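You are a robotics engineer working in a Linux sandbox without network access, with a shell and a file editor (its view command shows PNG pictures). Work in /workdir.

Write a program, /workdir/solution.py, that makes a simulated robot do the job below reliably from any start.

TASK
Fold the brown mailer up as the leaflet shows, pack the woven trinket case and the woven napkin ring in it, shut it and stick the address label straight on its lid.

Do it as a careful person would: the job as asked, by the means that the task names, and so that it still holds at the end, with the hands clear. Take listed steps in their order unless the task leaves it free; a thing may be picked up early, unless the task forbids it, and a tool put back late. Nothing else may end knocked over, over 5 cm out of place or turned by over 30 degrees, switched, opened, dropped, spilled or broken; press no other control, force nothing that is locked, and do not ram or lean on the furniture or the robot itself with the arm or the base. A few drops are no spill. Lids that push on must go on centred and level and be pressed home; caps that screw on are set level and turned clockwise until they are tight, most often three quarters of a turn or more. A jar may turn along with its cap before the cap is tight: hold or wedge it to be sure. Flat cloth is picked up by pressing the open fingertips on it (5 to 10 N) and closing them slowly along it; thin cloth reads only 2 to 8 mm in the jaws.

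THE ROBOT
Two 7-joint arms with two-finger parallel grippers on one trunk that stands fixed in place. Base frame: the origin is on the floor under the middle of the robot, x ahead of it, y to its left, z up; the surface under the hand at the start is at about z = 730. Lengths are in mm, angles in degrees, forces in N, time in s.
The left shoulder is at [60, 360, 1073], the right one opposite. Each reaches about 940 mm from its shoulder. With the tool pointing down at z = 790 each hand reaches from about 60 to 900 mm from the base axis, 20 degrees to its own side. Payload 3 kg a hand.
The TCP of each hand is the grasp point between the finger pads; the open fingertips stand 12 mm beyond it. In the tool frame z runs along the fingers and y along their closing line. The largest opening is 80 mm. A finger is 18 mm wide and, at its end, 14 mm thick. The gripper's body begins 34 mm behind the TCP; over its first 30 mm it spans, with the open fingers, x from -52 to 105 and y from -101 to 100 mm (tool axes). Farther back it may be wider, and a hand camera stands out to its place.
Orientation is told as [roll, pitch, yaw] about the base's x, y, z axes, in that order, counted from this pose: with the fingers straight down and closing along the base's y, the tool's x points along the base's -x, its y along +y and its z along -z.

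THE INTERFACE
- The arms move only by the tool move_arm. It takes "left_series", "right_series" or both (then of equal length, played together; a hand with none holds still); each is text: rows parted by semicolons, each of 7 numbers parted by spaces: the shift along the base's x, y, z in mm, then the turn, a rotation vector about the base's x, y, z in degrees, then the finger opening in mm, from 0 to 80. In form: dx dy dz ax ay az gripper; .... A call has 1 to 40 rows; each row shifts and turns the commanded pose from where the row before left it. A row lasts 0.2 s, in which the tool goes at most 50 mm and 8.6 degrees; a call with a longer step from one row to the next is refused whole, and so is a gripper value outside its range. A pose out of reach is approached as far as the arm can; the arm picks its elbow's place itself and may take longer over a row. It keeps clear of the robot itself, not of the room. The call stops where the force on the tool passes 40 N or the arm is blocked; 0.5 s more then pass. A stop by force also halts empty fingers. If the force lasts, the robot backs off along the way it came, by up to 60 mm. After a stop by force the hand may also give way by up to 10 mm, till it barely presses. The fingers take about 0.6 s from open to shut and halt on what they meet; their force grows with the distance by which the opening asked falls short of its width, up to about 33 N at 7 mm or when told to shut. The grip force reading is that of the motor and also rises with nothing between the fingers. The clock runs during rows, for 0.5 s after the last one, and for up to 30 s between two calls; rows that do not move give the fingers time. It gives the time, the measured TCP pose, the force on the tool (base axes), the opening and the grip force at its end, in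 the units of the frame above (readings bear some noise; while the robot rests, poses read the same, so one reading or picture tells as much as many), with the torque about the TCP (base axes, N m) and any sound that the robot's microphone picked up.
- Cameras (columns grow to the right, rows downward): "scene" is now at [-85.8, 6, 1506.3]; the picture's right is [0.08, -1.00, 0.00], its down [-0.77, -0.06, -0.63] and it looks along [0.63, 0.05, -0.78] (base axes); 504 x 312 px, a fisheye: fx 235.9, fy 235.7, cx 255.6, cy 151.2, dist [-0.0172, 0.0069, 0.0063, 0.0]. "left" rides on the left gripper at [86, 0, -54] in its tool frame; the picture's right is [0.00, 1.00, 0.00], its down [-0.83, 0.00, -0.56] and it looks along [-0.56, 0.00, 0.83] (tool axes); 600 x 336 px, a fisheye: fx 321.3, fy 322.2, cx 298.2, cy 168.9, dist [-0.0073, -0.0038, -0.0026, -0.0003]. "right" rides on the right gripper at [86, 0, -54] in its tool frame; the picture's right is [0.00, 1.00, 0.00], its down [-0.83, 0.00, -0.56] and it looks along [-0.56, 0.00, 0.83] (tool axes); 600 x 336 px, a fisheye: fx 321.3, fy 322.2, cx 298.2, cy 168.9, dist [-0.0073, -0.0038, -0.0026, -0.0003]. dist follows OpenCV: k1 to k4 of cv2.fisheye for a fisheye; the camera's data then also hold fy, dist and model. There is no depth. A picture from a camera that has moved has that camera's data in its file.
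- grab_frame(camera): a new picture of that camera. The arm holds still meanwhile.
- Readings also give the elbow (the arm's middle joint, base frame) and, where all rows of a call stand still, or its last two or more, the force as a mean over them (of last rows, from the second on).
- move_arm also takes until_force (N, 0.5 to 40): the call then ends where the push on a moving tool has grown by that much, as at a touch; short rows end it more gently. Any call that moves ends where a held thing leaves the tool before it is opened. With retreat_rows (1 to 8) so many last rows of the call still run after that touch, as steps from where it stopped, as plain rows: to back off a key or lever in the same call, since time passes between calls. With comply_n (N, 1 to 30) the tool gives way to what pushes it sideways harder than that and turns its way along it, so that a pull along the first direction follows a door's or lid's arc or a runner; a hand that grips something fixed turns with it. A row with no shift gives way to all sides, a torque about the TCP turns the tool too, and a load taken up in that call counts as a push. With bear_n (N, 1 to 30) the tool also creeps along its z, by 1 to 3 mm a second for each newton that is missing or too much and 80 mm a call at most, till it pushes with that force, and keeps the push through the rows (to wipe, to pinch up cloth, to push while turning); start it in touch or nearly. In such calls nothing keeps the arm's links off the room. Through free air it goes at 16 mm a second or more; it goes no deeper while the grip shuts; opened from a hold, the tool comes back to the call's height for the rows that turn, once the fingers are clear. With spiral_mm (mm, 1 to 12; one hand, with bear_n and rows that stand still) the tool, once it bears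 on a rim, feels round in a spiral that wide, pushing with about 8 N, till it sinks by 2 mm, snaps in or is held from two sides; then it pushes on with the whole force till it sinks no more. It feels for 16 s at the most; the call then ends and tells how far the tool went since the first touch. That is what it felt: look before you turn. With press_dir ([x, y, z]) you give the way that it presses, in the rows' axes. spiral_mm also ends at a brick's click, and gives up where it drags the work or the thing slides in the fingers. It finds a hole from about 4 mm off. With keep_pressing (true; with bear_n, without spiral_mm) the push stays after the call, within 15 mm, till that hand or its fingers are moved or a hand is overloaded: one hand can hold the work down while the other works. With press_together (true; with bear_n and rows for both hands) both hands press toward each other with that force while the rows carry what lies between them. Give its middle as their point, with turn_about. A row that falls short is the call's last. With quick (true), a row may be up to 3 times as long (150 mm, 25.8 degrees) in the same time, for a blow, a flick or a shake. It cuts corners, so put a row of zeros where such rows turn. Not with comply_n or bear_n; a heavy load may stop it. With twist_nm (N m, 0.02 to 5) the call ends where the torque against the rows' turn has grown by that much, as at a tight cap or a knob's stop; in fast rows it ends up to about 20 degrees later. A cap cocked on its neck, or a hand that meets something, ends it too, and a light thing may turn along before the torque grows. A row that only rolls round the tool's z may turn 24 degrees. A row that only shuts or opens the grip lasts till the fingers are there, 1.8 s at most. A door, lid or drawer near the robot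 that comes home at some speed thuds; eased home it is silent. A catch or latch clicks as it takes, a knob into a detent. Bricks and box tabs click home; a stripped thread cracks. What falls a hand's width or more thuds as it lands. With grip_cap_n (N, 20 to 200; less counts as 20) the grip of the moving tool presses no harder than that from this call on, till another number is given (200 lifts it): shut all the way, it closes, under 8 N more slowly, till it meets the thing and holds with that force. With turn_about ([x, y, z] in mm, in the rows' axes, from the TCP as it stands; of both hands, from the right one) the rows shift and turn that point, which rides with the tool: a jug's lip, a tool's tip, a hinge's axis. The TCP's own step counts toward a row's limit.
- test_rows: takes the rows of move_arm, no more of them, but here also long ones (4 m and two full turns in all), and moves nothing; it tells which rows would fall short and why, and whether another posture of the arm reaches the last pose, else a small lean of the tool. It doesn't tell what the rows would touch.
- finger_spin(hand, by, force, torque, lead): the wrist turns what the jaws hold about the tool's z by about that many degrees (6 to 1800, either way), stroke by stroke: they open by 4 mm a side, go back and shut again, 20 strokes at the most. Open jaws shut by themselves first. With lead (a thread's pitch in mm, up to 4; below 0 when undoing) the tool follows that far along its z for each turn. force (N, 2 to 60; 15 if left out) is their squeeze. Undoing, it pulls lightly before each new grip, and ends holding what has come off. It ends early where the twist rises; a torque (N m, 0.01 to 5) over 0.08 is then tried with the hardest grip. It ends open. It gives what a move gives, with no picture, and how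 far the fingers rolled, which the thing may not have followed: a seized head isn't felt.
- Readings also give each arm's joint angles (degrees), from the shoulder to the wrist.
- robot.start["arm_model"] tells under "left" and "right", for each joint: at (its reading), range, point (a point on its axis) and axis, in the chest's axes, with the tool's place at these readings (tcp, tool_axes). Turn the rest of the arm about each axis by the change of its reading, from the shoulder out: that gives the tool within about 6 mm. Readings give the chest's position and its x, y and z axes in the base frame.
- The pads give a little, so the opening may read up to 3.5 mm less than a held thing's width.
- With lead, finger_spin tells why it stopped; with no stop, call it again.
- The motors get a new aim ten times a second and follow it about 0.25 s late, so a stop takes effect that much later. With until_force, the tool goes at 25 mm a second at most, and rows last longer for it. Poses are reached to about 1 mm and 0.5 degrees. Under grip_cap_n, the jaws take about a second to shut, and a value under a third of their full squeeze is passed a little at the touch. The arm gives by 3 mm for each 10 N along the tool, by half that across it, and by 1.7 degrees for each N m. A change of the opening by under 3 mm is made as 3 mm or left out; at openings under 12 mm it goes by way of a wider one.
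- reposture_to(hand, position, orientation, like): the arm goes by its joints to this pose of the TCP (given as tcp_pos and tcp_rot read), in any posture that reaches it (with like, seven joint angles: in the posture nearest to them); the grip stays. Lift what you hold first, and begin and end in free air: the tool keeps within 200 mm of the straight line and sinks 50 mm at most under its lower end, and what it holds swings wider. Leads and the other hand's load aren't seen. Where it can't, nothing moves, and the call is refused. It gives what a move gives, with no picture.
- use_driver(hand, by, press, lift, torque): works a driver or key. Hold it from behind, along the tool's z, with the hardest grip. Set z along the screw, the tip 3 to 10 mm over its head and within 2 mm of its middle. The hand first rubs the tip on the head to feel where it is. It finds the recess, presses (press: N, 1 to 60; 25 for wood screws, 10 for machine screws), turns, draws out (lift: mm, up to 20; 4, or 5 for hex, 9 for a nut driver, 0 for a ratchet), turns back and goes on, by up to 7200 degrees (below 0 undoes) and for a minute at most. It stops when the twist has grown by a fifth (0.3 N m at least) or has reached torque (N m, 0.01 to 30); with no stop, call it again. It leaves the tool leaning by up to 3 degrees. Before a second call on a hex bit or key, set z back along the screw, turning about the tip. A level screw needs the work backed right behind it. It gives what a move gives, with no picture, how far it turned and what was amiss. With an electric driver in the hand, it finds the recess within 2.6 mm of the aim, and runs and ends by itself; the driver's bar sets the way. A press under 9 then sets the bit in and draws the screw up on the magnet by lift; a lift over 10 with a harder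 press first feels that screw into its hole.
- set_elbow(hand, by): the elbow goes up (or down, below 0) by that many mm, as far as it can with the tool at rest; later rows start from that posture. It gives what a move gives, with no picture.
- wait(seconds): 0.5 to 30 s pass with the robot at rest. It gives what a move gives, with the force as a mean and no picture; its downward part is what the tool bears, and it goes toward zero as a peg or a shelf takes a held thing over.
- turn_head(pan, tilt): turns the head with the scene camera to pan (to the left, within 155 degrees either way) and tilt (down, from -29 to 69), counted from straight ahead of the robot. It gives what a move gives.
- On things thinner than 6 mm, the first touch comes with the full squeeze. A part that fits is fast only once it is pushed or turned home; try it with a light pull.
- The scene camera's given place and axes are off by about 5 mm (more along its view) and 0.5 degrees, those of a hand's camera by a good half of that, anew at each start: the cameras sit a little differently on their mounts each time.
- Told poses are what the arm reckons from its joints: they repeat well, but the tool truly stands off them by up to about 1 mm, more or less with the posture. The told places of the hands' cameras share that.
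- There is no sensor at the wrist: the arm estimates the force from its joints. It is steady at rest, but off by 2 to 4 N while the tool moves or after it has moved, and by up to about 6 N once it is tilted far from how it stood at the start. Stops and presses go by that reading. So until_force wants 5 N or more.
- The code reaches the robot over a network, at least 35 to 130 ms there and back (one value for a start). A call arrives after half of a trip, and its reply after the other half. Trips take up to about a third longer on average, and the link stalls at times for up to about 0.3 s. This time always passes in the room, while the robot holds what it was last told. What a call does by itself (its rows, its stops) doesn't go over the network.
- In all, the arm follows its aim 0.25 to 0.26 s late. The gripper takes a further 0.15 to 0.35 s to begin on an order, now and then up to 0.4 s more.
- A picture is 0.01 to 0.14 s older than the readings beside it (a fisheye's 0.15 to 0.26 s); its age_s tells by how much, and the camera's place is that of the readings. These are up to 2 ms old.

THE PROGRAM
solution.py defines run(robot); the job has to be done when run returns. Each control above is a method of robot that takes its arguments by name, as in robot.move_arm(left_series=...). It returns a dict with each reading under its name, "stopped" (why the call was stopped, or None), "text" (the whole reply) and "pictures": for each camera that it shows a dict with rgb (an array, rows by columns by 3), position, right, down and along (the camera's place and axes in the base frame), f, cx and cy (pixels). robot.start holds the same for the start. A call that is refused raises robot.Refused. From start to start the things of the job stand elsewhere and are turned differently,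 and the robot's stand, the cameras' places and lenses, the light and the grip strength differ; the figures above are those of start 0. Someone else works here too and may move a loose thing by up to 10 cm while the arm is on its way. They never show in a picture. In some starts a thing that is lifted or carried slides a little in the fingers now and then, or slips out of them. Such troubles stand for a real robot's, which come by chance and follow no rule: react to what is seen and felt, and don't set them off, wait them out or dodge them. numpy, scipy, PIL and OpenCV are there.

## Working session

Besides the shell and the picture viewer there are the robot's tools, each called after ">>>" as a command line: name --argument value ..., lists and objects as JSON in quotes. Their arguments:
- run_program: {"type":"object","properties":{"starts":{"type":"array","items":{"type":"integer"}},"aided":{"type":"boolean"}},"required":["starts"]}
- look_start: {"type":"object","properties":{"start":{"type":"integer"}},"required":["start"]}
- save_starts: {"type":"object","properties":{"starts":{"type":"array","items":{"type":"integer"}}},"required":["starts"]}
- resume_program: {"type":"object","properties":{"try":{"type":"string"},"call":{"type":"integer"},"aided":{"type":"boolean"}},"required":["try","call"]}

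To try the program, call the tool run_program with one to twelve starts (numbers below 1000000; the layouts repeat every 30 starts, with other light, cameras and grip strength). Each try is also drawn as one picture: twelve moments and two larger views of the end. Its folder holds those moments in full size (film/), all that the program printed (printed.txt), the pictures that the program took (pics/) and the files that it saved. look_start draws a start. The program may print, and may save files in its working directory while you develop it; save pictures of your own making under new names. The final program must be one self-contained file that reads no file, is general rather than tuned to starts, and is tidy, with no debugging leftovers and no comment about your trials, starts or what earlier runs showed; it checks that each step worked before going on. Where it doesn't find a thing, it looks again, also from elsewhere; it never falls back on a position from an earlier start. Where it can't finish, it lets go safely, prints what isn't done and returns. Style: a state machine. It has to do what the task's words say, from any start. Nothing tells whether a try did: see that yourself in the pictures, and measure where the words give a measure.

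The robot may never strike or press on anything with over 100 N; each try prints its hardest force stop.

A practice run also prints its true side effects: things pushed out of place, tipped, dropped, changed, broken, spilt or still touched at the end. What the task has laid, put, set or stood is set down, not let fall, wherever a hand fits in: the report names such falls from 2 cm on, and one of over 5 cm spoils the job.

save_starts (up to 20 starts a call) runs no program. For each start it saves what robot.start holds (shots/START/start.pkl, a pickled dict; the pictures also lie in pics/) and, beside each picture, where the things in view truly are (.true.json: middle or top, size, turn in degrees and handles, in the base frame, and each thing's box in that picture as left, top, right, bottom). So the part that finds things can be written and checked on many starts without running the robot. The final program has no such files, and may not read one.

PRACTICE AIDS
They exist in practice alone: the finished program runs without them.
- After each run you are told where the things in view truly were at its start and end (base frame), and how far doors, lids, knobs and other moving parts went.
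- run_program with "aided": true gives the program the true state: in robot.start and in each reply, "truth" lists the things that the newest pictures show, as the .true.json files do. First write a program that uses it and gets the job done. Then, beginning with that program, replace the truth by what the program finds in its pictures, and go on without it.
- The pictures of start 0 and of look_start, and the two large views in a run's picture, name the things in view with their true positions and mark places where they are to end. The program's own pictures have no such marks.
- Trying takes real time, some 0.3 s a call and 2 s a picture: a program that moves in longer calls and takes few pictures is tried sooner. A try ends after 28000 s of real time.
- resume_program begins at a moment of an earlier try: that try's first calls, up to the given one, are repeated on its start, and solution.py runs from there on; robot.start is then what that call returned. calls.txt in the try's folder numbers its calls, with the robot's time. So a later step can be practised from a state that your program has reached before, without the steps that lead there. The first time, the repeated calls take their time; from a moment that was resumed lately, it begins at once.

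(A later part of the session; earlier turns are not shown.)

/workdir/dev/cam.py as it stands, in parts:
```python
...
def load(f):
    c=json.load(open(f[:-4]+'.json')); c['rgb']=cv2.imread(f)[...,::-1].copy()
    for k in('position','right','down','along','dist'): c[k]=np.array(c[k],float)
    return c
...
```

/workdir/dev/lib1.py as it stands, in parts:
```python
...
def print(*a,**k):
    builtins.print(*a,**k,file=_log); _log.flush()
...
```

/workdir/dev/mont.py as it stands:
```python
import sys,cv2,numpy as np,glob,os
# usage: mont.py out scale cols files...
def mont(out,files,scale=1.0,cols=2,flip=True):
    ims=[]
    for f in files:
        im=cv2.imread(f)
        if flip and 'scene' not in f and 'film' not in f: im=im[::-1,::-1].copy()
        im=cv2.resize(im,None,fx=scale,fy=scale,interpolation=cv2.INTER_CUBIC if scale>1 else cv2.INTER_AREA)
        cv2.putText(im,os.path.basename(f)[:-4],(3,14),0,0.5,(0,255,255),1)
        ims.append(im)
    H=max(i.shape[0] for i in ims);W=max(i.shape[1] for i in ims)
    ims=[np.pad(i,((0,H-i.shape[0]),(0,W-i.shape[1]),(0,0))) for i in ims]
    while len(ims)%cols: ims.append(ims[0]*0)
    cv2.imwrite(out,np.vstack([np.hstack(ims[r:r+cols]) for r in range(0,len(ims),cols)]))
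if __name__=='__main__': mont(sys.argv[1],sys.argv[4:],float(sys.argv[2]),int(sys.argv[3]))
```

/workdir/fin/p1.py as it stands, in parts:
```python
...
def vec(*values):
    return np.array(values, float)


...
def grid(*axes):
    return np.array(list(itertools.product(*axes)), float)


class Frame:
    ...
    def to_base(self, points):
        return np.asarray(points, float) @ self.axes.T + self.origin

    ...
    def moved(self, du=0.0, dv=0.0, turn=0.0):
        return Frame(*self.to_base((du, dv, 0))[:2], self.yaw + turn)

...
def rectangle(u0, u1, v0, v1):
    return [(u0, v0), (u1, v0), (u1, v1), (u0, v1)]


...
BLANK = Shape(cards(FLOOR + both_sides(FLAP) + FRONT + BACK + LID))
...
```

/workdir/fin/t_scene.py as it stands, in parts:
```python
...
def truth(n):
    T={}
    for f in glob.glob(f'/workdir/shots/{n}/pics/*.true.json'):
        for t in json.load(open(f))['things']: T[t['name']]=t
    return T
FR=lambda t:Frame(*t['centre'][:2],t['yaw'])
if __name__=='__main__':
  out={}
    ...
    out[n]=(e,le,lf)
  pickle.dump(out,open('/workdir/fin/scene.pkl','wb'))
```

```bash
cd /workdir; for r in 038_start0 040_start0 041_start0 042_start0; do echo "== $r"; sed -n '/^def main/,$p' runs/$r/solution.py | head -4| cut -c1-150; cat runs/$r/log.txt | sed -E "s/ (L|R)(back|front)Ear=(8[5-9]|90)//g"| cut -c1-170 | head -42; done
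```

```text
== 038_start0
def main(b):
    b.frame(491.3,-39,-90); no=lambda t:0
    b.g[L]=0; MR=side_hand(1,-90)
    def P(w,g,u=89.9,v=-10): return at((u,v,w),MR,g=g)
3 t155 free l[-94.  -52.   94.8] F[ 0  1 -1] r[90.  -9.5 30.6] F[ 2 -1  1] | 492 -39 733 -90 0  back=84 front=91 Rinner=112 Router=90 Rtop=68
5 t156 look l[-49.9 -56.3  84.4] F[0 1 0] r[90.3 -9.4 30.6] F[ 2 -1  0] | 492 -39 732 -90 0  back=84 front=91 Rinner=112 Router=90 Rtop=68
7 t158 look l[-38.7 -57.8  82.3] F[-4  1 -1] r[90.1 -9.4 30.5] F[ 1 -1  1] | 492 -40 733 -90 0  back=84 front=91 Rinner=112 Router=90 Rtop=68
   J [-14  43  52 147  10 -24 -59] [ 26  27   2 138  -4  15  31] elb [ 321  357 1269] [ 253 -264 1318]
9 t160 look l[-38.5 -57.8  82.5] F[-4  1 -1] r[90.2 -9.4 30.5] F[ 1 -1  1] | 492 -45 732 -90 0  back=81 front=79 Rinner=102 Router=89 Rtop=61
11 t161 look l[-38.5 -57.8  82.5] F[-4  1 -1] r[90.1 -9.3 30.7] F[ 1 -1  2] | 492 -47 731 -90 0  back=81 front=76 Rinner=94 Router=88 Rtop=58
== 040_start0
def main(b):
    b.frame(491.3,-39,-90); no=lambda t:0
    b.g[R]=0
    b.go(R,hold(1,w=36.5)); b.S('roll')
1 t110 roll l[-151.5   16.5   37.7] F[ 0  2 -2] r[ 70.3 -53.3  39.1] F[ 1 -2 15] | 492 -39 731 -90 0  front=86
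3 t118 fe132 l[-72.3 -75.1  37.5] F[-2  2  0] r[ 70.3 -53.   38.8] F[2 0 9] | 492 -39 731 -90 0  back=63 front=86 LfrontEar=152
5 t126 out l[-139.8  -72.    41. ] F[1 1 0] r[ 69.9 -53.2  38.7] F[-1 -4 16] | 492 -39 732 -90 0  back=63 front=86
7 t129 astride l[-50.4 114.5 177.2] F[1 1 1] r[ 69.9 -53.1  38.6] F[-1 -2 14] | 492 -39 732 -90 0  back=63 front=86
8 t131 pushed l[-50.7   8.1 183. ] F[0 2 0] r[ 69.9 -53.2  38.6] F[-1 -2 14] | 492 -39 732 -90 0  back=92 front=86
9 t133 left l[-150.8   85.4  246.5] F[1 1 1] r[ 69.6 -53.2  38.4] F[ 0 -1 14] | 492 -39 732 -90 0  back=80 front=86
   J [-13  16  40 116 -10  56 -58] [ 20  24  15 148  23   0 -80] elb [ 215  341 1360] [ 243 -269 1328]
11 t137 lift l[-244.   -13.5   19.2] F[-1  0 -1] r[ 75.4 -53.6  41.4] F[-3 -1 10] | 492 -40 745 -90 8  back=80 front=85 Router=9
12 t138 under l[-217.1  -13.5   19.5] F[-1  0  0] r[ 75.5 -53.6  41.4] F[-3  0 11] | 492 -40 745 -90 8  back=80 front=85 Router=9
13 t140 down l[-216.6  -13.4   19.7] F[-2  1 -1] r[ 70.5 -53.2  38.7] F[ 5 -1 12] | 492 -40 731 -90 0  back=79 front=85 Linner=5.0 Louter=8 Ltop=5.5
14 t144 up l[-113.7  -13.5  103.3] F[-2  1 -2] r[ 69.7 -53.5  38.5] F[ 3 -1 11] | 492 -39 732 -90 0  back=79 front=86 Linner=9 Louter=76 Ltop=19
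16 t149 turned l[-230.7   -8.2   63.3] F[-4  3  0] r[ 69.2 -53.6  38.4] F[ 1 -1 14] | 492 -38 731 -90 0  back=79 front=86 Linner=7.7 Louter=30 Ltop=16
17 t152 vert l[-140.2   -9.3  107.7] F[-2  2 -2] r[ 69.3 -53.6  38.3] F[ 2 -2 15] | 492 -38 731 -90 0  front=86 Linner=7.2 Louter=73 Ltop=28
18 t154 r1 l[-99.6  -9.  104.1] F[-3  1  0] r[ 69.3 -53.5  38.3] F[ 1 -1 16] | 492 -39 732 -90 0  front=86 Linner=11 Louter=90 Ltop=37
19 t156 r2 l[-86.9  -8.1  77.1] F[-2  0  2] r[ 69.3 -53.5  38.3] F[2 2 7] | 492 -39 732 -90 0  back=79 front=86 LbackEar=91 Linner=30 Louter=90 Ltop=58
20 t157 r3 l[-83.3  -8.6  47.3] F[0 1 4] r[ 69.3 -53.5  38.3] F[ 1 -2 15] | 492 -39 731 -90 0  back=80 front=86 Linner=56 Louter=89 Ltop=70
21 t159 r4 l[-84.5  -8.8  34.5] F[1 1 3] r[ 69.3 -53.5  38.3] F[ 1  0 11] | 492 -39 731 -90 0  back=80 front=86 Linner=77 Louter=88 Ltop=75
22 t160 r5 l[-86.6  -9.2  32.5] F[1 2 1] r[ 69.3 -53.5  38.2] F[ 0 -1 12] | 492 -38 731 -90 0  back=80 front=86 Linner=91 Louter=89 Ltop=74
   J [ 22  31  12 129 -18  21  50] [ 19  25  16 148  23   0 -81] elb [ 270  256 1301] [ 245 -272 1327]
23 shut gap 9.0 32.7 [-90.5  -8.1  31.9] [-2.3  1.3  0.9] [90.0, 68.1, 111.9, 80.8, 85.3] tab 87.0 2.8
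   !! off left [-89.9 -10.   18.3] [-90.1  -8.1  31.7] [21.9, 31.4, 11.9, 129.6, -18.7, 20.6, 49.6]
24 press gap 9.0 33.0 [-90.1  -8.1  31.7] [-10.7  -6.7  34. ] [90.4, 68.1, 111.9, 81.0, 85.1] tab 87.0 2.8
   !! off left [-89.9 -10.   18.3] [-90.6  -8.1  31.8] [21.7, 31.3, 12.0, 129.7, -18.6, 20.5, 49.3]
25 ease gap 13.3 1.0 [-90.6  -8.1  31.8] [ 1.5 -0.7 -1.1] [89.9, 66.3, 111.2, 81.0, 85.3] tab 84.5 3.1
26 press gap 9.0 33.6 [-90.2  -8.   30.6] [-7.1 -5.8 28.3] [90.3, 67.0, 112.9, 81.1, 85.1] tab 86.9 2.9
27 ease gap 13.0 0.4 [-90.   -7.5  30. ] [0.2 0.9 0.1] [89.9, 64.9, 111.6, 81.1, 85.3] tab 83.6 3.3
28 press gap 9.0 33.2 [-90.6  -8.6  28.1] [-5.6 -3.6 24.8] [90.2, 67.0, 113.0, 81.1, 85.1] tab 87.0 2.9
29 ease gap 13.0 0.5 [-90.4  -7.8  28.3] [0.6 0.4 0.6] [89.8, 66.4, 110.8, 81.1, 85.3] tab 84.2 3.1
30 press gap 9.0 33.5 [-90.5  -8.1  28.1] [-5.9 -3.3 24.8] [90.1, 68.2, 111.8, 81.1, 85.2] tab 87.0 2.8
31 ease gap 13.3 0.8 [-90.6  -7.4  28.3] [ 0.8  0.7 -0.5] [89.8, 66.7, 110.4, 81.1, 85.4] tab 84.1 3.1
32 more gap 13.3 1.3 [-90.6  -7.4  28.3] [0.7 0.5 0.3] [89.8, 66.7, 110.4, 81.1, 85.4] tab 84.1 3.1
33 open gap 30.2 0.3 [-90.4  -9.4  31.1] [ 1.4  1.8 -0.7] [89.0, 61.7, 103.0, 81.0, 85.4] tab 72.1 6.0
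34 t183 up l[-90.8  -9.7 101.2] F[-1  0 -2] r[ 68.9 -53.5  37.8] F[ 0 -4 14] | 492 -38 732 -90 0  front=86 Linner=67 Louter=52 Ltop=39
   !! ['stopped in row 3 (left hand): the force on the tool passed its limit at 45 N (the readings are from after the stop); the commanded pose is now the measured one'] 
37 t190 ABORT l[-67.2 -53.6  72.3] F[-1  0  6] r[ 69.4 -52.7  37.9] F[ 1  0 -2] | 493 -39 732 -90 0  back=80 front=85 LbackEar=108 Linner=81 Louter=60 Ltop=37
aborted
== 041_start0
def main(b):
    b.frame(491.8,-38.5,-90); no=lambda t:0
    b.g[R]=0; b.g[L]=22
    clickside(b,L,-1,no)
   !! ['stopped in row 6 (left hand): the held thing left the tool; the commanded pose is now the measured one'] [ 21.2  31.4  12.3 130.  -18.4  19.9  49.1]
1 g9.5 gap 9.7 2.3 [-90.8  -9.2  30.8] [-0.3  2.   0.1] [90.0, 69.6, 110.1, 80.5, 85.2] tab 86.6 2.7
2 press gap 10.1 4.5 [-90.6  -8.2  26.9] [-5.7 -5.6 29. ] [89.8, 75.6, 103.5, 81.1, 85.0] tab 85.8 2.0
   !! ['heard: click'] [ 22.1  32.1  11.4 129.7 -19.   19.   49.7]
3 press gap 10.4 4.9 [-90.4  -8.   26.4] [-5.2 -4.9 27.4] [89.6, 80.3, 98.9, 81.8, 85.2] tab 85.8 1.5
4 more gap 10.4 5.6 [-90.4  -7.7  26.2] [-4.7 -4.4 26. ] [89.5, 84.3, 94.9, 82.5, 85.8] tab 85.7 1.0
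5 open gap 29.5 0.1 [-89.1  -8.6  25.6] [-0.8  2.6 10.6] [90.4, 88.3, 90.9, 88.2, 86.3] tab 85.7 0.5
6 t170 up l[-90.8 -11.4  90.3] F[-1  2 -1] r[ 69.1 -53.9  38.4] F[0 0 1] | 491 -38 732 -90 0  front=86 Linner=91 Louter=90 Ltop=88
11 t178 pinch 2.9 l[-71.2 -54.9  28.9] F[-2  1  5] r[ 68.8 -54.2  38.2] F[0 1 0] | 491 -37 732 -90 0  back=88 front=86 Linner=91 Louter=90 Ltop=88
13 t181 free l[-71.2 -54.8  29. ] F[1 2 4] r[ 80.6 -54.3 107.9] F[0 0 0] | 491 -37 732 -90 0  back=88 front=86 Linner=91 Louter=90 Ltop=88
15 t184 lift l[-77.2 -54.2  32.2] F[ 2 -1  2] r[243.9 -14.4  18.8] F[-1 -2  1] | 492 -34 746 -89 9  back=88 front=86 Linner=91 Louter=90 Ltop=88
16 t186 under l[-77.4 -54.1  32.2] F[2 0 1] r[216.5 -14.5  19.4] F[ 1 -2  2] | 492 -34 746 -89 9  back=88 front=86 Linner=91 Louter=90 Ltop=88
17 t188 down l[-72.4 -54.3  28.8] F[-4  2  5] r[216.8 -14.6  19.3] F[ 2 -2  2] | 492 -36 732 -89 0  back=88 front=86 Linner=91 Louter=90 Ltop=88 Rinner=3.7 Router=7.6 Rto
18 t192 up l[-72.2 -54.4  28.8] F[-3 -1  9] r[114.1 -14.6 103.1] F[ 2 -1  2] | 492 -36 732 -89 0  front=86 Linner=91 Louter=90 Ltop=88 Rinner=8 Router=73 Rtop=20
20 t197 turned l[-71.3 -54.3  29.2] F[0 0 5] r[230.6  -9.6  62.3] F[ 4 -1  3] | 492 -37 732 -89 0  back=88 front=86 Linner=91 Louter=90 Ltop=88 Rinner=5.3 Router=30 Rtop=
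21 t200 vert l[-71.4 -54.3  29.3] F[-1  0  6] r[140.1  -9.8 106.7] F[ 3 -1  0] | 492 -37 732 -89 0  front=87 Linner=91 Louter=90 Ltop=88 Rinner=7.1 Router=72 Rtop=28
22 t201 r1 l[-71.5 -54.2  29.3] F[-3 -1  6] r[100.2  -9.4 104.1] F[ 4 -1  1] | 492 -36 732 -89 0  front=87 Linner=91 Louter=90 Ltop=88 Rinner=10 Router=90 Rtop=36
23 t203 r2 l[-71.6 -54.3  29.2] F[1 0 4] r[ 86.5 -10.3  76.3] F[2 0 4] | 492 -36 732 -89 0  front=86 Linner=91 Louter=90 Ltop=88 Rinner=13 Router=90 Rtop=74
24 t205 r3 l[-71.4 -54.4  29.2] F[-2 -1  5] r[82.3 -9.6 47.8] F[1 1 5] | 492 -36 731 -89 0  front=86 Linner=91 Louter=90 Ltop=88 Rinner=26 Router=89 Rtop=98
25 t206 r4 l[-71.2 -54.6  29.1] F[ 0 -1  5] r[84.3 -9.9 34. ] F[-2  0  4] | 491 -37 732 -90 0  front=86 Linner=91 Louter=90 Ltop=88 Rinner=55 Router=89 Rtop=98
26 t207 r5 l[-69.8 -54.6  29.1] F[3 0 3] r[ 84.2 -10.3  33.3] F[-6 -2  5] | 491 -39 731 -90 0  front=86 Linner=91 Louter=90 Ltop=88 Rinner=63 Router=89 Rtop=98
   J [ 18  31  16 138 -31   4 -29] [ 23  27   5 138  -7  15  34] elb [ 274  269 1302] [ 255 -269 1319]
27 open gap 32.4 0.8 [85.9 -9.9 28.1] [-1.6 -1.6  3.2] [89.0, 98.0, 62.1, 88.4, 86.4] tab 66.8 3.3
28 prefold gap 32.4 0.7 [84.9 -9.5 25.5] [ 2.8 -9.9 29.5] [89.1, 97.8, 62.5, 88.5, 86.4] tab 67.0 3.2
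29 22 gap 23.4 5.7 [ 83.7 -10.   26. ] [-8.  -2.5 11.2] [88.9, 90.8, 72.4, 88.5, 86.5] tab 69.7 3.1
30 g9.5 gap 21.2 32.8 [85.6 -9.8 26.3] [-8.4 -8.3 19.9] [88.8, 86.7, 78.4, 88.5, 86.4] tab 71.6 3.1
31 press gap 20.5 32.9 [86.1 -9.6 26.5] [ -7.2 -10.3  25.4] [88.8, 85.1, 80.9, 88.5, 86.2] tab 72.5 3.0
32 press gap 20.2 33.0 [86.  -9.8 26.4] [ -6.2 -11.3  28.1] [88.8, 84.5, 81.8, 88.5, 86.2] tab 72.8 3.0
33 press gap 20.2 33.3 [86.1 -9.7 26.5] [-7.7 -9.2 29.8] [88.8, 84.0, 82.5, 88.5, 86.1] tab 73.0 3.0
35 g10.0 gap 18.4 30.5 [88.2 -9.9 27. ] [-13.5  -9.   27.3] [88.9, 80.0, 88.6, 88.5, 86.1] tab 75.1 3.0
36 press gap 18.0 29.7 [88.2 -9.7 27.1] [-12.2  -9.2  28.4] [88.9, 79.4, 89.4, 88.5, 86.1] tab 75.4 3.0
37 press gap 18.0 29.3 [88.3 -9.6 27.2] [-10.8  -7.1  29.9] [88.9, 79.1, 90.0, 88.5, 86.1] tab 75.7 3.0
38 press gap 17.6 27.8 [88.4 -9.6 27.2] [-10.   -8.3  25.8] [88.9, 78.7, 90.5, 88.5, 86.1] tab 75.8 3.0
40 g9.0 gap 12.2 15.6 [ 90.8 -10.   27.9] [-7.8 -6.9 28.6] [89.6, 70.7, 105.2, 88.5, 86.1] tab 82.7 2.8
41 press gap 12.2 15.8 [90.8 -9.6 27.9] [-6.6 -9.6 26.5] [89.6, 70.6, 105.3, 88.5, 86.1] tab 82.7 2.8
42 press gap 12.2 15.4 [91.1 -9.  27.8] [ -5.7 -10.3  29.3] [89.6, 70.6, 105.4, 88.5, 86.1] tab 82.8 2.8
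43 press gap 11.9 15.0 [91.2 -8.8 27.8] [-6.3 -7.2 27.4] [89.6, 70.6, 105.4, 88.5, 86.1] tab 82.8 2.8
45 more gap 17.6 0.0 [90.6 -9.4 28. ] [-6.  -2.8 24.6] [89.6, 71.2, 106.3, 88.5, 86.1] tab 84.3 2.6
46 open gap 29.5 0.1 [ 90.3 -10.   28.1] [-4.1 -0.1 17.9] [89.7, 70.6, 108.0, 88.5, 86.1] tab 85.5 2.6
47 t248 up l[-70.7 -54.8  29. ] F[0 1 6] r[ 93.9 -13.3  90.6] F[ 1 -1  2] | 491 -38 732 -90 0  front=86 Linner=91 Louter=90 Ltop=88 Rinner=109 Router=90 Rtop=70
aborted
== 042_start0
def main(b):
    b.frame(491.5,-37,-90); no=lambda t:0
    b.g[L]=0; b.g[R]=38; h=R; s=1
    M=side_hand(s,-90)
1 shut gap 9.0 32.4 [88.6 -8.9 34.3] [ 5.  -1.1  9.1] [90.4, 68.8, 111.2, None, 86.4] tab 87.0 2.7 [492.0, -36.0, 731.0]
2 up gap 9.0 33.0 [90.2 -9.3 34.4] [-3.4 -1.6  3.7] [90.0, 69.2, 110.9, None, 86.4] tab 87.0 2.7 [491.0, -37.0, 731.0]
3 up gap 9.0 33.1 [90.3 -9.4 34.4] [-3.5 -1.7  3.7] [90.0, 69.2, 110.9, None, 86.4] tab 87.0 2.7 [491.0, -37.0, 731.0]
4 up gap 9.0 33.1 [90.3 -9.4 34.4] [-3.6 -1.5  3.5] [90.0, 69.2, 110.9, None, 86.4] tab 87.0 2.7 [491.0, -37.0, 731.0]
5 18 gap 18.4 0.6 [90.1 -9.6 31.6] [-0.  -1.2  2.9] [89.4, 72.5, 101.1, None, 86.4] tab 80.4 2.8 [491.0, -37.0, 731.0]
   !! ['stopped in row 2 (right hand): the held thing left the tool; the commanded pose is now the measured one'] [ 24.   26.8   3.7 138.4  -7.8  14.9  34.9]
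6 9.5 gap 9.4 2.0 [90.4 -9.7 31.3] [-0.3  0.2  1.7] [89.8, 74.6, 105.6, None, 86.4] tab 86.9 2.1 [491.0, -37.0, 732.0]
   !! ['heard: click'] [ 24.6  27.8   3.  138.1  -8.2  13.8  35.2]
7 press gap 10.1 2.4 [90.2 -8.7 25.8] [ 4.4 -8.  26.9] [89.6, 91.8, 88.4, None, 86.8] tab 86.7 0.1 [491.0, -37.0, 732.0]
8 open gap 29.5 0.0 [89.8 -8.5 25.9] [ 1.4 -0.8 12.4] [89.5, 91.9, 87.4, None, 87.2] tab 85.8 0.1 [491.0, -37.0, 731.0]
9 t221 up l[-69.2 -54.4  29.1] F[-2  1 -2] r[ 90.3 -11.1  91.1] F[ 1 -1  0] | 491 -37 733 -89 1  front=88 Linner=91 Louter=90 Ltop=88 Rinner=87 Router=90 Rtop=92
```

```bash
cd /workdir; cat runs/057_start0/printed.txt | cut -c1-300; python3 - <<'E'
import json,glob
for f in sorted(glob.glob('/workdir/shots/0/pics/*scene.true.json')):
    for t in json.load(open(f))['things']: print(t)
E
```

```text
{'name': 'brown mailer', 'centre': [410.0, -30.0, 731.0], 'size': [186.0, 103.0, 3.0], 'yaw': -84.0, 'tilt': 0, 'foot_top_z': [730.0, 733.0], 'box': [250, 167, 301, 190]}
{'name': 'woven trinket case', 'centre': [421.0, 275.0, 741.0], 'size': [56.0, 56.0, 22.0], 'yaw': -167.0, 'tilt': 0, 'foot_top_z': [730.0, 752.0], 'box': [191, 163, 206, 175]}
{'name': 'brown mailer inside', 'top': [414.0, -30.0, 733.0], 'size': [142.0, 76.0], 'yaw': -84.0}
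{'name': 'woven napkin ring', 'centre': [534.0, 216.0, 740.0], 'size': [50.0, 52.0, 21.0], 'yaw': 26.0, 'tilt': 0, 'foot_top_z': [730.0, 751.0], 'box': [212, 142, 223, 154]}
{'name': 'address label', 'centre': [689.0, -242.0, 805.0], 'size': [60.0, 80.0, 0.0], 'yaw': -92.0, 'tilt': 0, 'foot_top_z': [805.0, 806.0], 'box': [317, 112, 332, 125]}
{'name': 'label feeder', 'centre': [732.0, -243.0, 767.0], 'size': [120.0, 118.0, 75.0], 'yaw': -92.0, 'tilt': 0, 'foot_top_z': [730.0, 805.0], 'box': [307, 103, 337, 133]}
{'name': 'brown mailer right lid wing', 'centre': [578.0, -116.0, 731.0], 'handles': [[590.0, -134.0, 731.0]], 'moves': 'turns', 'axis': [-0.99, -0.1, 0.0], 'pivot': [574.0, -96.0, 731.0], 'now': 0.0, 'shut_open': [90.0, 0.0], 'box': [291, 138, 302, 155]}
{'name': 'brown mailer right back ear', 'centre': [499.0, -134.0, 731.0], 'handles': [[497.0, -151.0, 731.0]], 'moves': 'turns', 'axis': [-0.99, -0.1, 0.0], 'pivot': [499.0, -112.0, 731.0], 'now': 0.0, 'shut_open': [90.0, 0.0], 'box': [294, 155, 307, 165]}
{'name': 'brown mailer right inner wall', 'centre': [429.0, -214.0, 731.0], 'handles': [[431.0, -234.0, 731.0]], 'moves': 'turns', 'axis': [-0.99, -0.1, 0.0], 'pivot': [426.0, -187.0, 731.0], 'now': -0.0, 'shut_open': [90.0, 0.0], 'box': [313, 166, 330, 188]}
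{'name': 'brown mailer right wall top', 'centre': [425.0, -183.0, 731.0], 'moves': 'turns', 'axis': [-0.99, -0.1, 0.0], 'pivot': [425.0, -180.0, 731.0], 'now': -0.0, 'shut_open': [90.0, 0.0]}
{'name': 'brown mailer right outer wall', 'centre': [422.0, -152.0, 731.0], 'moves': 'turns', 'axis': [-0.99, -0.1, 0.0], 'pivot': [419.0, -123.0, 731.0], 'now': -0.0, 'shut_open': [90.0, 0.0], 'box': [297, 165, 315, 190]}
{'name': 'brown mailer lid', 'centre': [567.0, -14.0, 731.0], 'moves': 'turns', 'axis': [0.1, -0.99, 0.0], 'pivot': [518.0, -19.0, 731.0], 'now': -0.0, 'shut_open': [90.0, 0.0], 'box': [253, 137, 292, 156]}
{'name': 'brown mailer tuck flap', 'centre': [642.0, -6.0, 731.0], 'handles': [[659.0, -5.0, 731.0]], 'moves': 'turns', 'axis': [0.1, -0.99, 0.0], 'pivot': [617.0, -9.0, 731.0], 'now': -0.0, 'shut_open': [90.0, 0.0], 'box': [253, 129, 288, 138]}
{'name': 'brown mailer back wall', 'centre': [489.0, -22.0, 731.0], 'moves': 'turns', 'axis': [0.1, -0.99, 0.0], 'pivot': [461.0, -25.0, 731.0], 'now': -0.0, 'shut_open': [90.0, 0.0], 'box': [252, 155, 297, 167]}
{'name': 'brown mailer right front ear', 'centre': [343.0, -150.0, 731.0], 'handles': [[349.0, -167.0, 731.0]], 'moves': 'turns', 'axis': [-0.99, -0.1, 0.0], 'pivot': [339.0, -128.0, 731.0], 'now': -0.0, 'shut_open': [90.0, 0.0], 'box': [300, 189, 313, 202]}
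{'name': 'brown mailer left lid wing', 'centre': [557.0, 88.0, 731.0], 'handles': [[565.0, 108.0, 731.0]], 'moves': 'turns', 'axis': [0.99, 0.1, 0.0], 'pivot': [557.0, 67.0, 731.0], 'now': 0.0, 'shut_open': [90.0, 0.0], 'box': [241, 139, 253, 156]}
```

```bash
cd /workdir; cat > fin/t_lay.py <<'E'
exec(open('/workdir/fin/t_scene.py').read().split("if __name__")[0])
import matplotlib; matplotlib.use('Agg'); import matplotlib.pyplot as plt
S=pickle.load(open('/workdir/fin/scene.pkl','rb'))
fig,ax=plt.subplots(5,6,figsize=(20,12))
for n in range(30):
    T=truth(n); e,le,lf=S[n]; a=ax[n//6,n%6]
    m=FR(T['brown mailer'])
    for f in BLANK.faces[::2]:
        p=m.to_base(f); a.fill(-p[:,1],p[:,0],color='tan')
    for k,c in(('woven trinket case','r'),('woven napkin ring','g')):
        p=T[k]['centre']; a.add_patch(plt.Circle((-p[1],p[0]),27,color=c))
    fd=FR(T['label feeder']); p=fd.to_base([(*c,0) for c in rectangle(-60,60,-59,59)]); a.fill(-p[:,1],p[:,0],color='k')
    l=FR(T['address label']); p=l.to_base([(*c,0) for c in rectangle(-30,30,-40,40)]); a.fill(-p[:,1],p[:,0],color='c')
    a.plot([-le,1200-le],[e,e],'b'); 
    if lf: a.plot([-lf[1]-210,-lf[1]+210],[lf[0]]*2,'m')
    a.set_xlim(-620,620); a.set_ylim(180,950); a.set_aspect('equal'); a.set_title(str(n),pad=0,fontsize=10); a.grid(); a.tick_params(labelsize=6)
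    print(n,e,le,lf and np.round(lf),T['brown mailer']['centre'][:2],T['brown mailer']['yaw'],T['woven trinket case']['centre'][:2],T['woven napkin ring']['centre'][:2],T['label feeder']['centre'][:2],T['label feeder']['yaw'],[k for k in T if not k.startswith(('brown','woven','label f','address'))])
plt.tight_layout(pad=0.2); plt.savefig('/workdir/pics/lay.png',dpi=85)
E
python3 fin/t_lay.py
```

```text
Traceback (most recent call last):
  File "/workdir/fin/t_lay.py", line 2, in <module>
    import matplotlib; matplotlib.use('Agg'); import matplotlib.pyplot as plt
    ^^^^^^^^^^^^^^^^^
ModuleNotFoundError: No module named 'matplotlib'
```

View /workdir/pics/lay.png

```text
The path /workdir/pics/lay.png does not exist. Please provide a valid path.
```

```bash
cd /workdir; cat > fin/t_lay.py <<'E'
exec(open('/workdir/fin/t_scene.py').read().split("if __name__")[0])
S=pickle.load(open('/workdir/fin/scene.pkl','rb'))
K=0.22
def px(p): p=np.asarray(p,float); return np.round(np.stack([(620-p[...,1])*K,(950-p[...,0])*K],-1)).astype(np.int32)
def draw(T,e,le,lf,txt,work=None,extra=()):
    im=np.full((int(780*K),int(1240*K),3),255,np.uint8)
    for x in range(200,950,100): cv2.line(im,px((x,620)),px((x,-620)),(225,225,225))
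    cv2.line(im,px((950,0)),px((150,0)),(225,225,225))
    m=FR(T['brown mailer'])
    for f in BLANK.faces[::2]: cv2.fillPoly(im,[px(m.to_base(f))],(120,170,210))
    if work:
        for f in BLANK.faces[::2]: cv2.polylines(im,[px(work.to_base(f))],True,(0,90,150))
    for k,c in(('woven trinket case',(0,0,220)),('woven napkin ring',(0,150,0))): cv2.circle(im,px(T[k]['centre'][:2]),int(27*K),c,-1)
    for p in extra: cv2.circle(im,px(p),int(27*K),(255,0,255),1)
    cv2.fillPoly(im,[px(FR(T['label feeder']).to_base([(*c,0) for c in rectangle(-60,60,-59,59)]))],(40,40,40))
    cv2.fillPoly(im,[px(FR(T['address label']).to_base([(*c,0) for c in rectangle(-30,30,-40,40)]))],(200,200,0))
    cv2.polylines(im,[px([(950,le),(e,le),(e,le-1200),(950,le-1200)])],False,(255,0,0))
    if lf: cv2.line(im,px((lf[0],lf[1]-210)),px((lf[0],lf[1]+210)),(200,0,200),2)
    cv2.putText(im,txt,(3,12),0,0.45,(0,0,0)); cv2.rectangle(im,(0,0),im.shape[1::-1],(0,0,0))
    return im
def sheet(ims,f='/workdir/pics/lay.png'): cv2.imwrite(f,np.vstack([np.hstack(ims[r:r+6]) for r in range(0,len(ims),6)]))
if __name__=='__main__':
  ims=[]
  for n in range(30):
    T=truth(n); e,le,lf=S[n]; ims.append(draw(T,e,le,lf,str(n)))
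    print(n,int(e),int(le),lf and np.round(lf),*[np.array(T[k]['centre'][:2]) for k in('brown mailer','woven trinket case','woven napkin ring','label feeder')],T['brown mailer']['yaw'],T['label feeder']['yaw'],[k for k in T if not k.startswith(('brown','woven','label f','address'))])
  sheet(ims)
E
python3 fin/t_lay.py
```

```text
0 337 588 [775. 102.] [410. -30.] [421. 275.] [534. 216.] [ 732. -243.] -84.0 -92.0 []Traceback (most recent call last):
  File "/workdir/fin/t_lay.py", line 25, in <module>
    T=truth(n); e,le,lf=S[n]; ims.append(draw(T,e,le,lf,str(n)))
                                         ~~~~^^^^^^^^^^^^^^^^^^
  File "/workdir/fin/t_lay.py", line 15, in draw
    cv2.fillPoly(im,[px(FR(T['label feeder']).to_base([(*c,0) for c in rectangle(-60,60,-59,59)]))],(40,40,40))
                           ~^^^^^^^^^^^^^^^^
KeyError: 'label feeder'
```

View /workdir/pics/lay.png

```text
The path /workdir/pics/lay.png does not exist. Please provide a valid path.
```

```bash
cd /workdir; python3 - <<'E'
s=open('fin/t_lay.py').read()
s=s.replace("S=pickle.load","""_truth=truth
def truth(n):
    T=_truth(n)
    if 'label feeder' not in T:
        l=FR(T['address label']).moved(0,43); T['label feeder']={'centre':[l.x,l.y,767],'yaw':l.yaw}
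    if 'address label' not in T:
        l=FR(T['label feeder']).moved(0,-43); T['address label']={'centre':[l.x,l.y,805],'yaw':l.yaw}
    return T
S=pickle.load""")
open('fin/t_lay.py','w').write(s)
E
python3 fin/t_lay.py
```

```text
0 337 588 [775. 102.] [410. -30.] [421. 275.] [534. 216.] [ 732. -243.] -84.0 -92.0 []
1 337 576 [788.  10.] [610.  26.] [454. 262.] [611. 315.] [ 569. -358.] 87.0 -63.0 []
2 227 636 [666.  64.] [386.  -5.] [605. 314.] [492. 381.] [ 563. -246.] -50.0 -61.0 []
3 233 524 [684. -58.] [368. -38.] [431. 275.] [586. 223.] [ 518. -350.] -101.0 -108.0 ['leaflet']
4 243 488 [ 686. -222.] [397. -54.] [322. 227.] [515. 232.] [ 429. -442.] -93.0 -101.0 []
5 327 632 [790.  78.] [484.  20.] [609. 377.] [515. 342.] [ 670. -247.] -114.0 -77.0 []
6 331 588 [762. -76.] [512.  32.] [609. 308.] [449. 258.] [ 631. -312.] -102.0 -97.0 []
7 389 628 [804. 104.] [469. -28.] [650. 278.] [660. 369.] [ 745. -227.] -87.0 -53.0 []
8 285 632 [732.  62.] [444.  18.] [615. 271.] [492. 325.] [ 492. -339.] -122.0 -80.0 []
9 323 584 [770.  44.] [486.  32.] [586. 332.] [486. 348.] [ 565. -291.] -66.0 -75.0 []
10 227 572 [698. -58.] [387. -66.] [566. 305.] [426. 247.] [ 508. -331.] -103.0 -70.0 []
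11 333 576 [764.  94.] [487. -50.] [639. 194.] [647. 286.] [ 561. -339.] -93.0 -113.0 []
12 321 572 [800. -34.] [509.  83.] [654. 245.] [568. 240.] [ 679. -273.] 164.0 -115.0 []
13 337 684 [788. 170.] [552.  26.] [578. 342.] [394. 310.] [ 708. -168.] 3.0 -93.0 []
14 293 584 [764.  -4.] [397. -55.] [676. 191.] [563. 184.] [ 502. -316.] -105.0 -73.0 []
15 279 632 [742.  30.] [509. -19.] [516. 403.] [384. 353.] [ 644. -237.] 63.0 -85.0 []
16 333 576 [816. -36.] [441.   0.] [489. 316.] [690. 290.] [ 716. -221.] -92.0 -113.0 []
17 275 632 [686. -42.] [429.  20.] [578. 261.] [471. 399.] [ 570. -275.] -110.0 -105.0 ['leaflet']
18 293 624 [756. -52.] [432.  -3.] [529. 282.] [748. 223.] [ 598. -248.] 26.0 -121.0 ['leaflet']
19 289 544 [764.  32.] [419. -54.] [623. 129.] [674.  37.] [ 623. -343.] -117.0 -119.0 ['leaflet']
20 321 580 [768.  19.] [461. -12.] [440. 251.] [695. 302.] [ 653. -314.] -117.0 -69.0 []
21 325 480 [ 736. -220.] [545. -71.] [464. 148.] [624. 256.] [ 542. -373.] 62.0 -90.0 []
22 279 696 [742.  16.] [379. 125.] [579. 410.] [618. 302.] [ 535. -219.] -85.0 -109.0 []
23 287 628 [750. 130.] [376. 153.] [546. 373.] [648. 365.] [ 477. -264.] -90.0 -105.0 ['leaflet']
24 467 532 [894.  12.] [601. -61.] [659. 304.] [707. 210.] [ 793. -321.] -72.0 -61.0 []
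25 225 572 [652.  44.] [361.  90.] [363. 390.] [530. 282.] [ 575. -278.] -104.0 -71.0 []
26 323 476 [ 746. -242.] [ 478. -143.] [703. 146.] [410. 136.] [ 563. -458.] -76.0 -103.0 []
27 339 584 [774.  76.] [528.  65.] [644. 331.] [396. 272.] [ 663. -247.] 165.0 -60.0 ['leaflet']
28 225 524 [700. -95.] [454.  -8.] [560. 168.] [417. 141.] [ 546. -355.] -177.0 -90.0 []
29 231 632 [710. -12.] [404.   3.] [553. 268.] [464. 394.] [ 547. -285.] -104.0 -108.0 []
```

View /workdir/pics/lay.png

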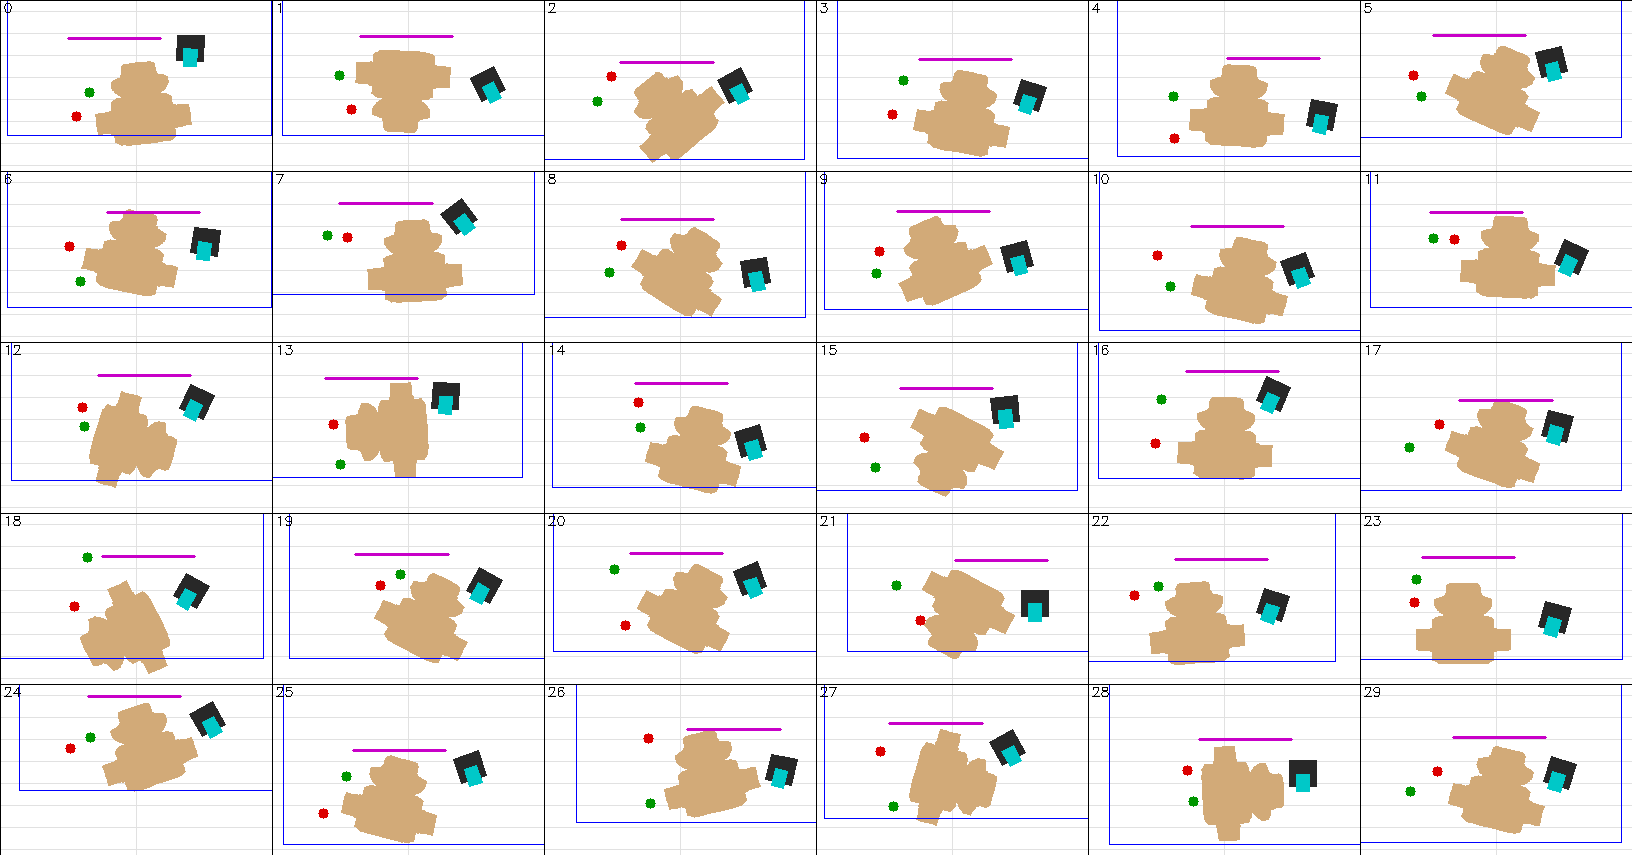

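```bash
cd /workdir; ls -t pics | head -70 | tr '\n' ' '; echo; ls runs/003_start0 runs/004_start0 runs/005_start0 | head -40; grep -l -i leaflet runs/0*/printed.txt | head; ls runs/00[3-9]*/pics 2>/dev/null | head -50 | tr '\n' ' '
```

```text
lay.png a.png b.png s0.png m2.png m1.png m0.png 
runs/003_start0:
calls.txt
film
film.png
pics
printed.txt
solution.py

runs/004_start0:
calls.txt
film
film.png
pics
printed.txt
solution.py

runs/005_start0:
calls.txt
film
film.png
pics
printed.txt
solution.py
runs/003_start0/pics: 000_left.json 000_left.png 000_right.json 000_right.png 000_scene.json 000_scene.png 002_right.json 002_right.png 004_right.json 004_right.png 006_right.json 006_right.png 009_right.json 009_right.png 011_right.json 011_right.png 013_right.json 013_right.png 016_right.json 016_right.png 018_right.json 018_right.png 020_right.json 020_right.png 022_right.json 022_right.png 025_left.json 025_left.png  runs/004_start0/pics: 000_left.json 000_left.png 000_right.json 000_right.png 000_scene.json 000_scene.png 094_scene.json 094_scene.png 095_right.json 095_right.png  runs/005_start0/pics: 000_left.json 000_left.png 000_right.json 000_right.png 000_scene.json 000_scene.png 002_right.json 
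```

```bash
cd /workdir; python3 - <<'E'
exec(open('/workdir/fin/t_scene.py').read().split("if __name__")[0])
# hand-camera pictures in which the ring / leaflet are largest
best=[]
for f in glob.glob('/workdir/runs/*/pics/*left.json')+glob.glob('/workdir/runs/*/pics/*right.json'):
    if 'start0' not in f: continue
    d=json.load(open(f)); p=np.array(d['position']); a=np.array(d['along'])
    for k,t in(('ring',vec(534,216,750)),('leaf',vec(850,102,850))):
        r=t-p; n=np.linalg.norm(r)
        if r@a/n>0.85: best.append((k,round(n),f))
for k in('ring','leaf'): print(*sorted(set(b for b in best if b[0]==k))[:5],sep='\n')
E
```

```text
('ring', 180, '/workdir/runs/003_start0/pics/025_left.json')
('ring', 273, '/workdir/runs/057_start0/pics/198_left.json')
('ring', 273, '/workdir/runs/057_start0/pics/200_left.json')
('ring', 273, '/workdir/runs/057_start0/pics/202_left.json')
('ring', 418, '/workdir/runs/056_start0/pics/198_right.json')
('leaf', 247, '/workdir/runs/003_start0/pics/009_right.json')
('leaf', 274, '/workdir/runs/003_start0/pics/006_right.json')
('leaf', 417, '/workdir/runs/003_start0/pics/002_right.json')
('leaf', 485, '/workdir/runs/056_start0/pics/193_right.json')
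('leaf', 485, '/workdir/runs/057_start0/pics/194_right.json')
```

```bash
cd /workdir; python3 dev/mont.py pics/a.png 1.35 2 runs/003_start0/pics/025_left.png runs/003_start0/pics/009_right.png runs/003_start0/pics/006_right.png runs/057_start0/pics/$(ls runs/057_start0/pics | grep png | tail -1)
```

```text
(no output)
```

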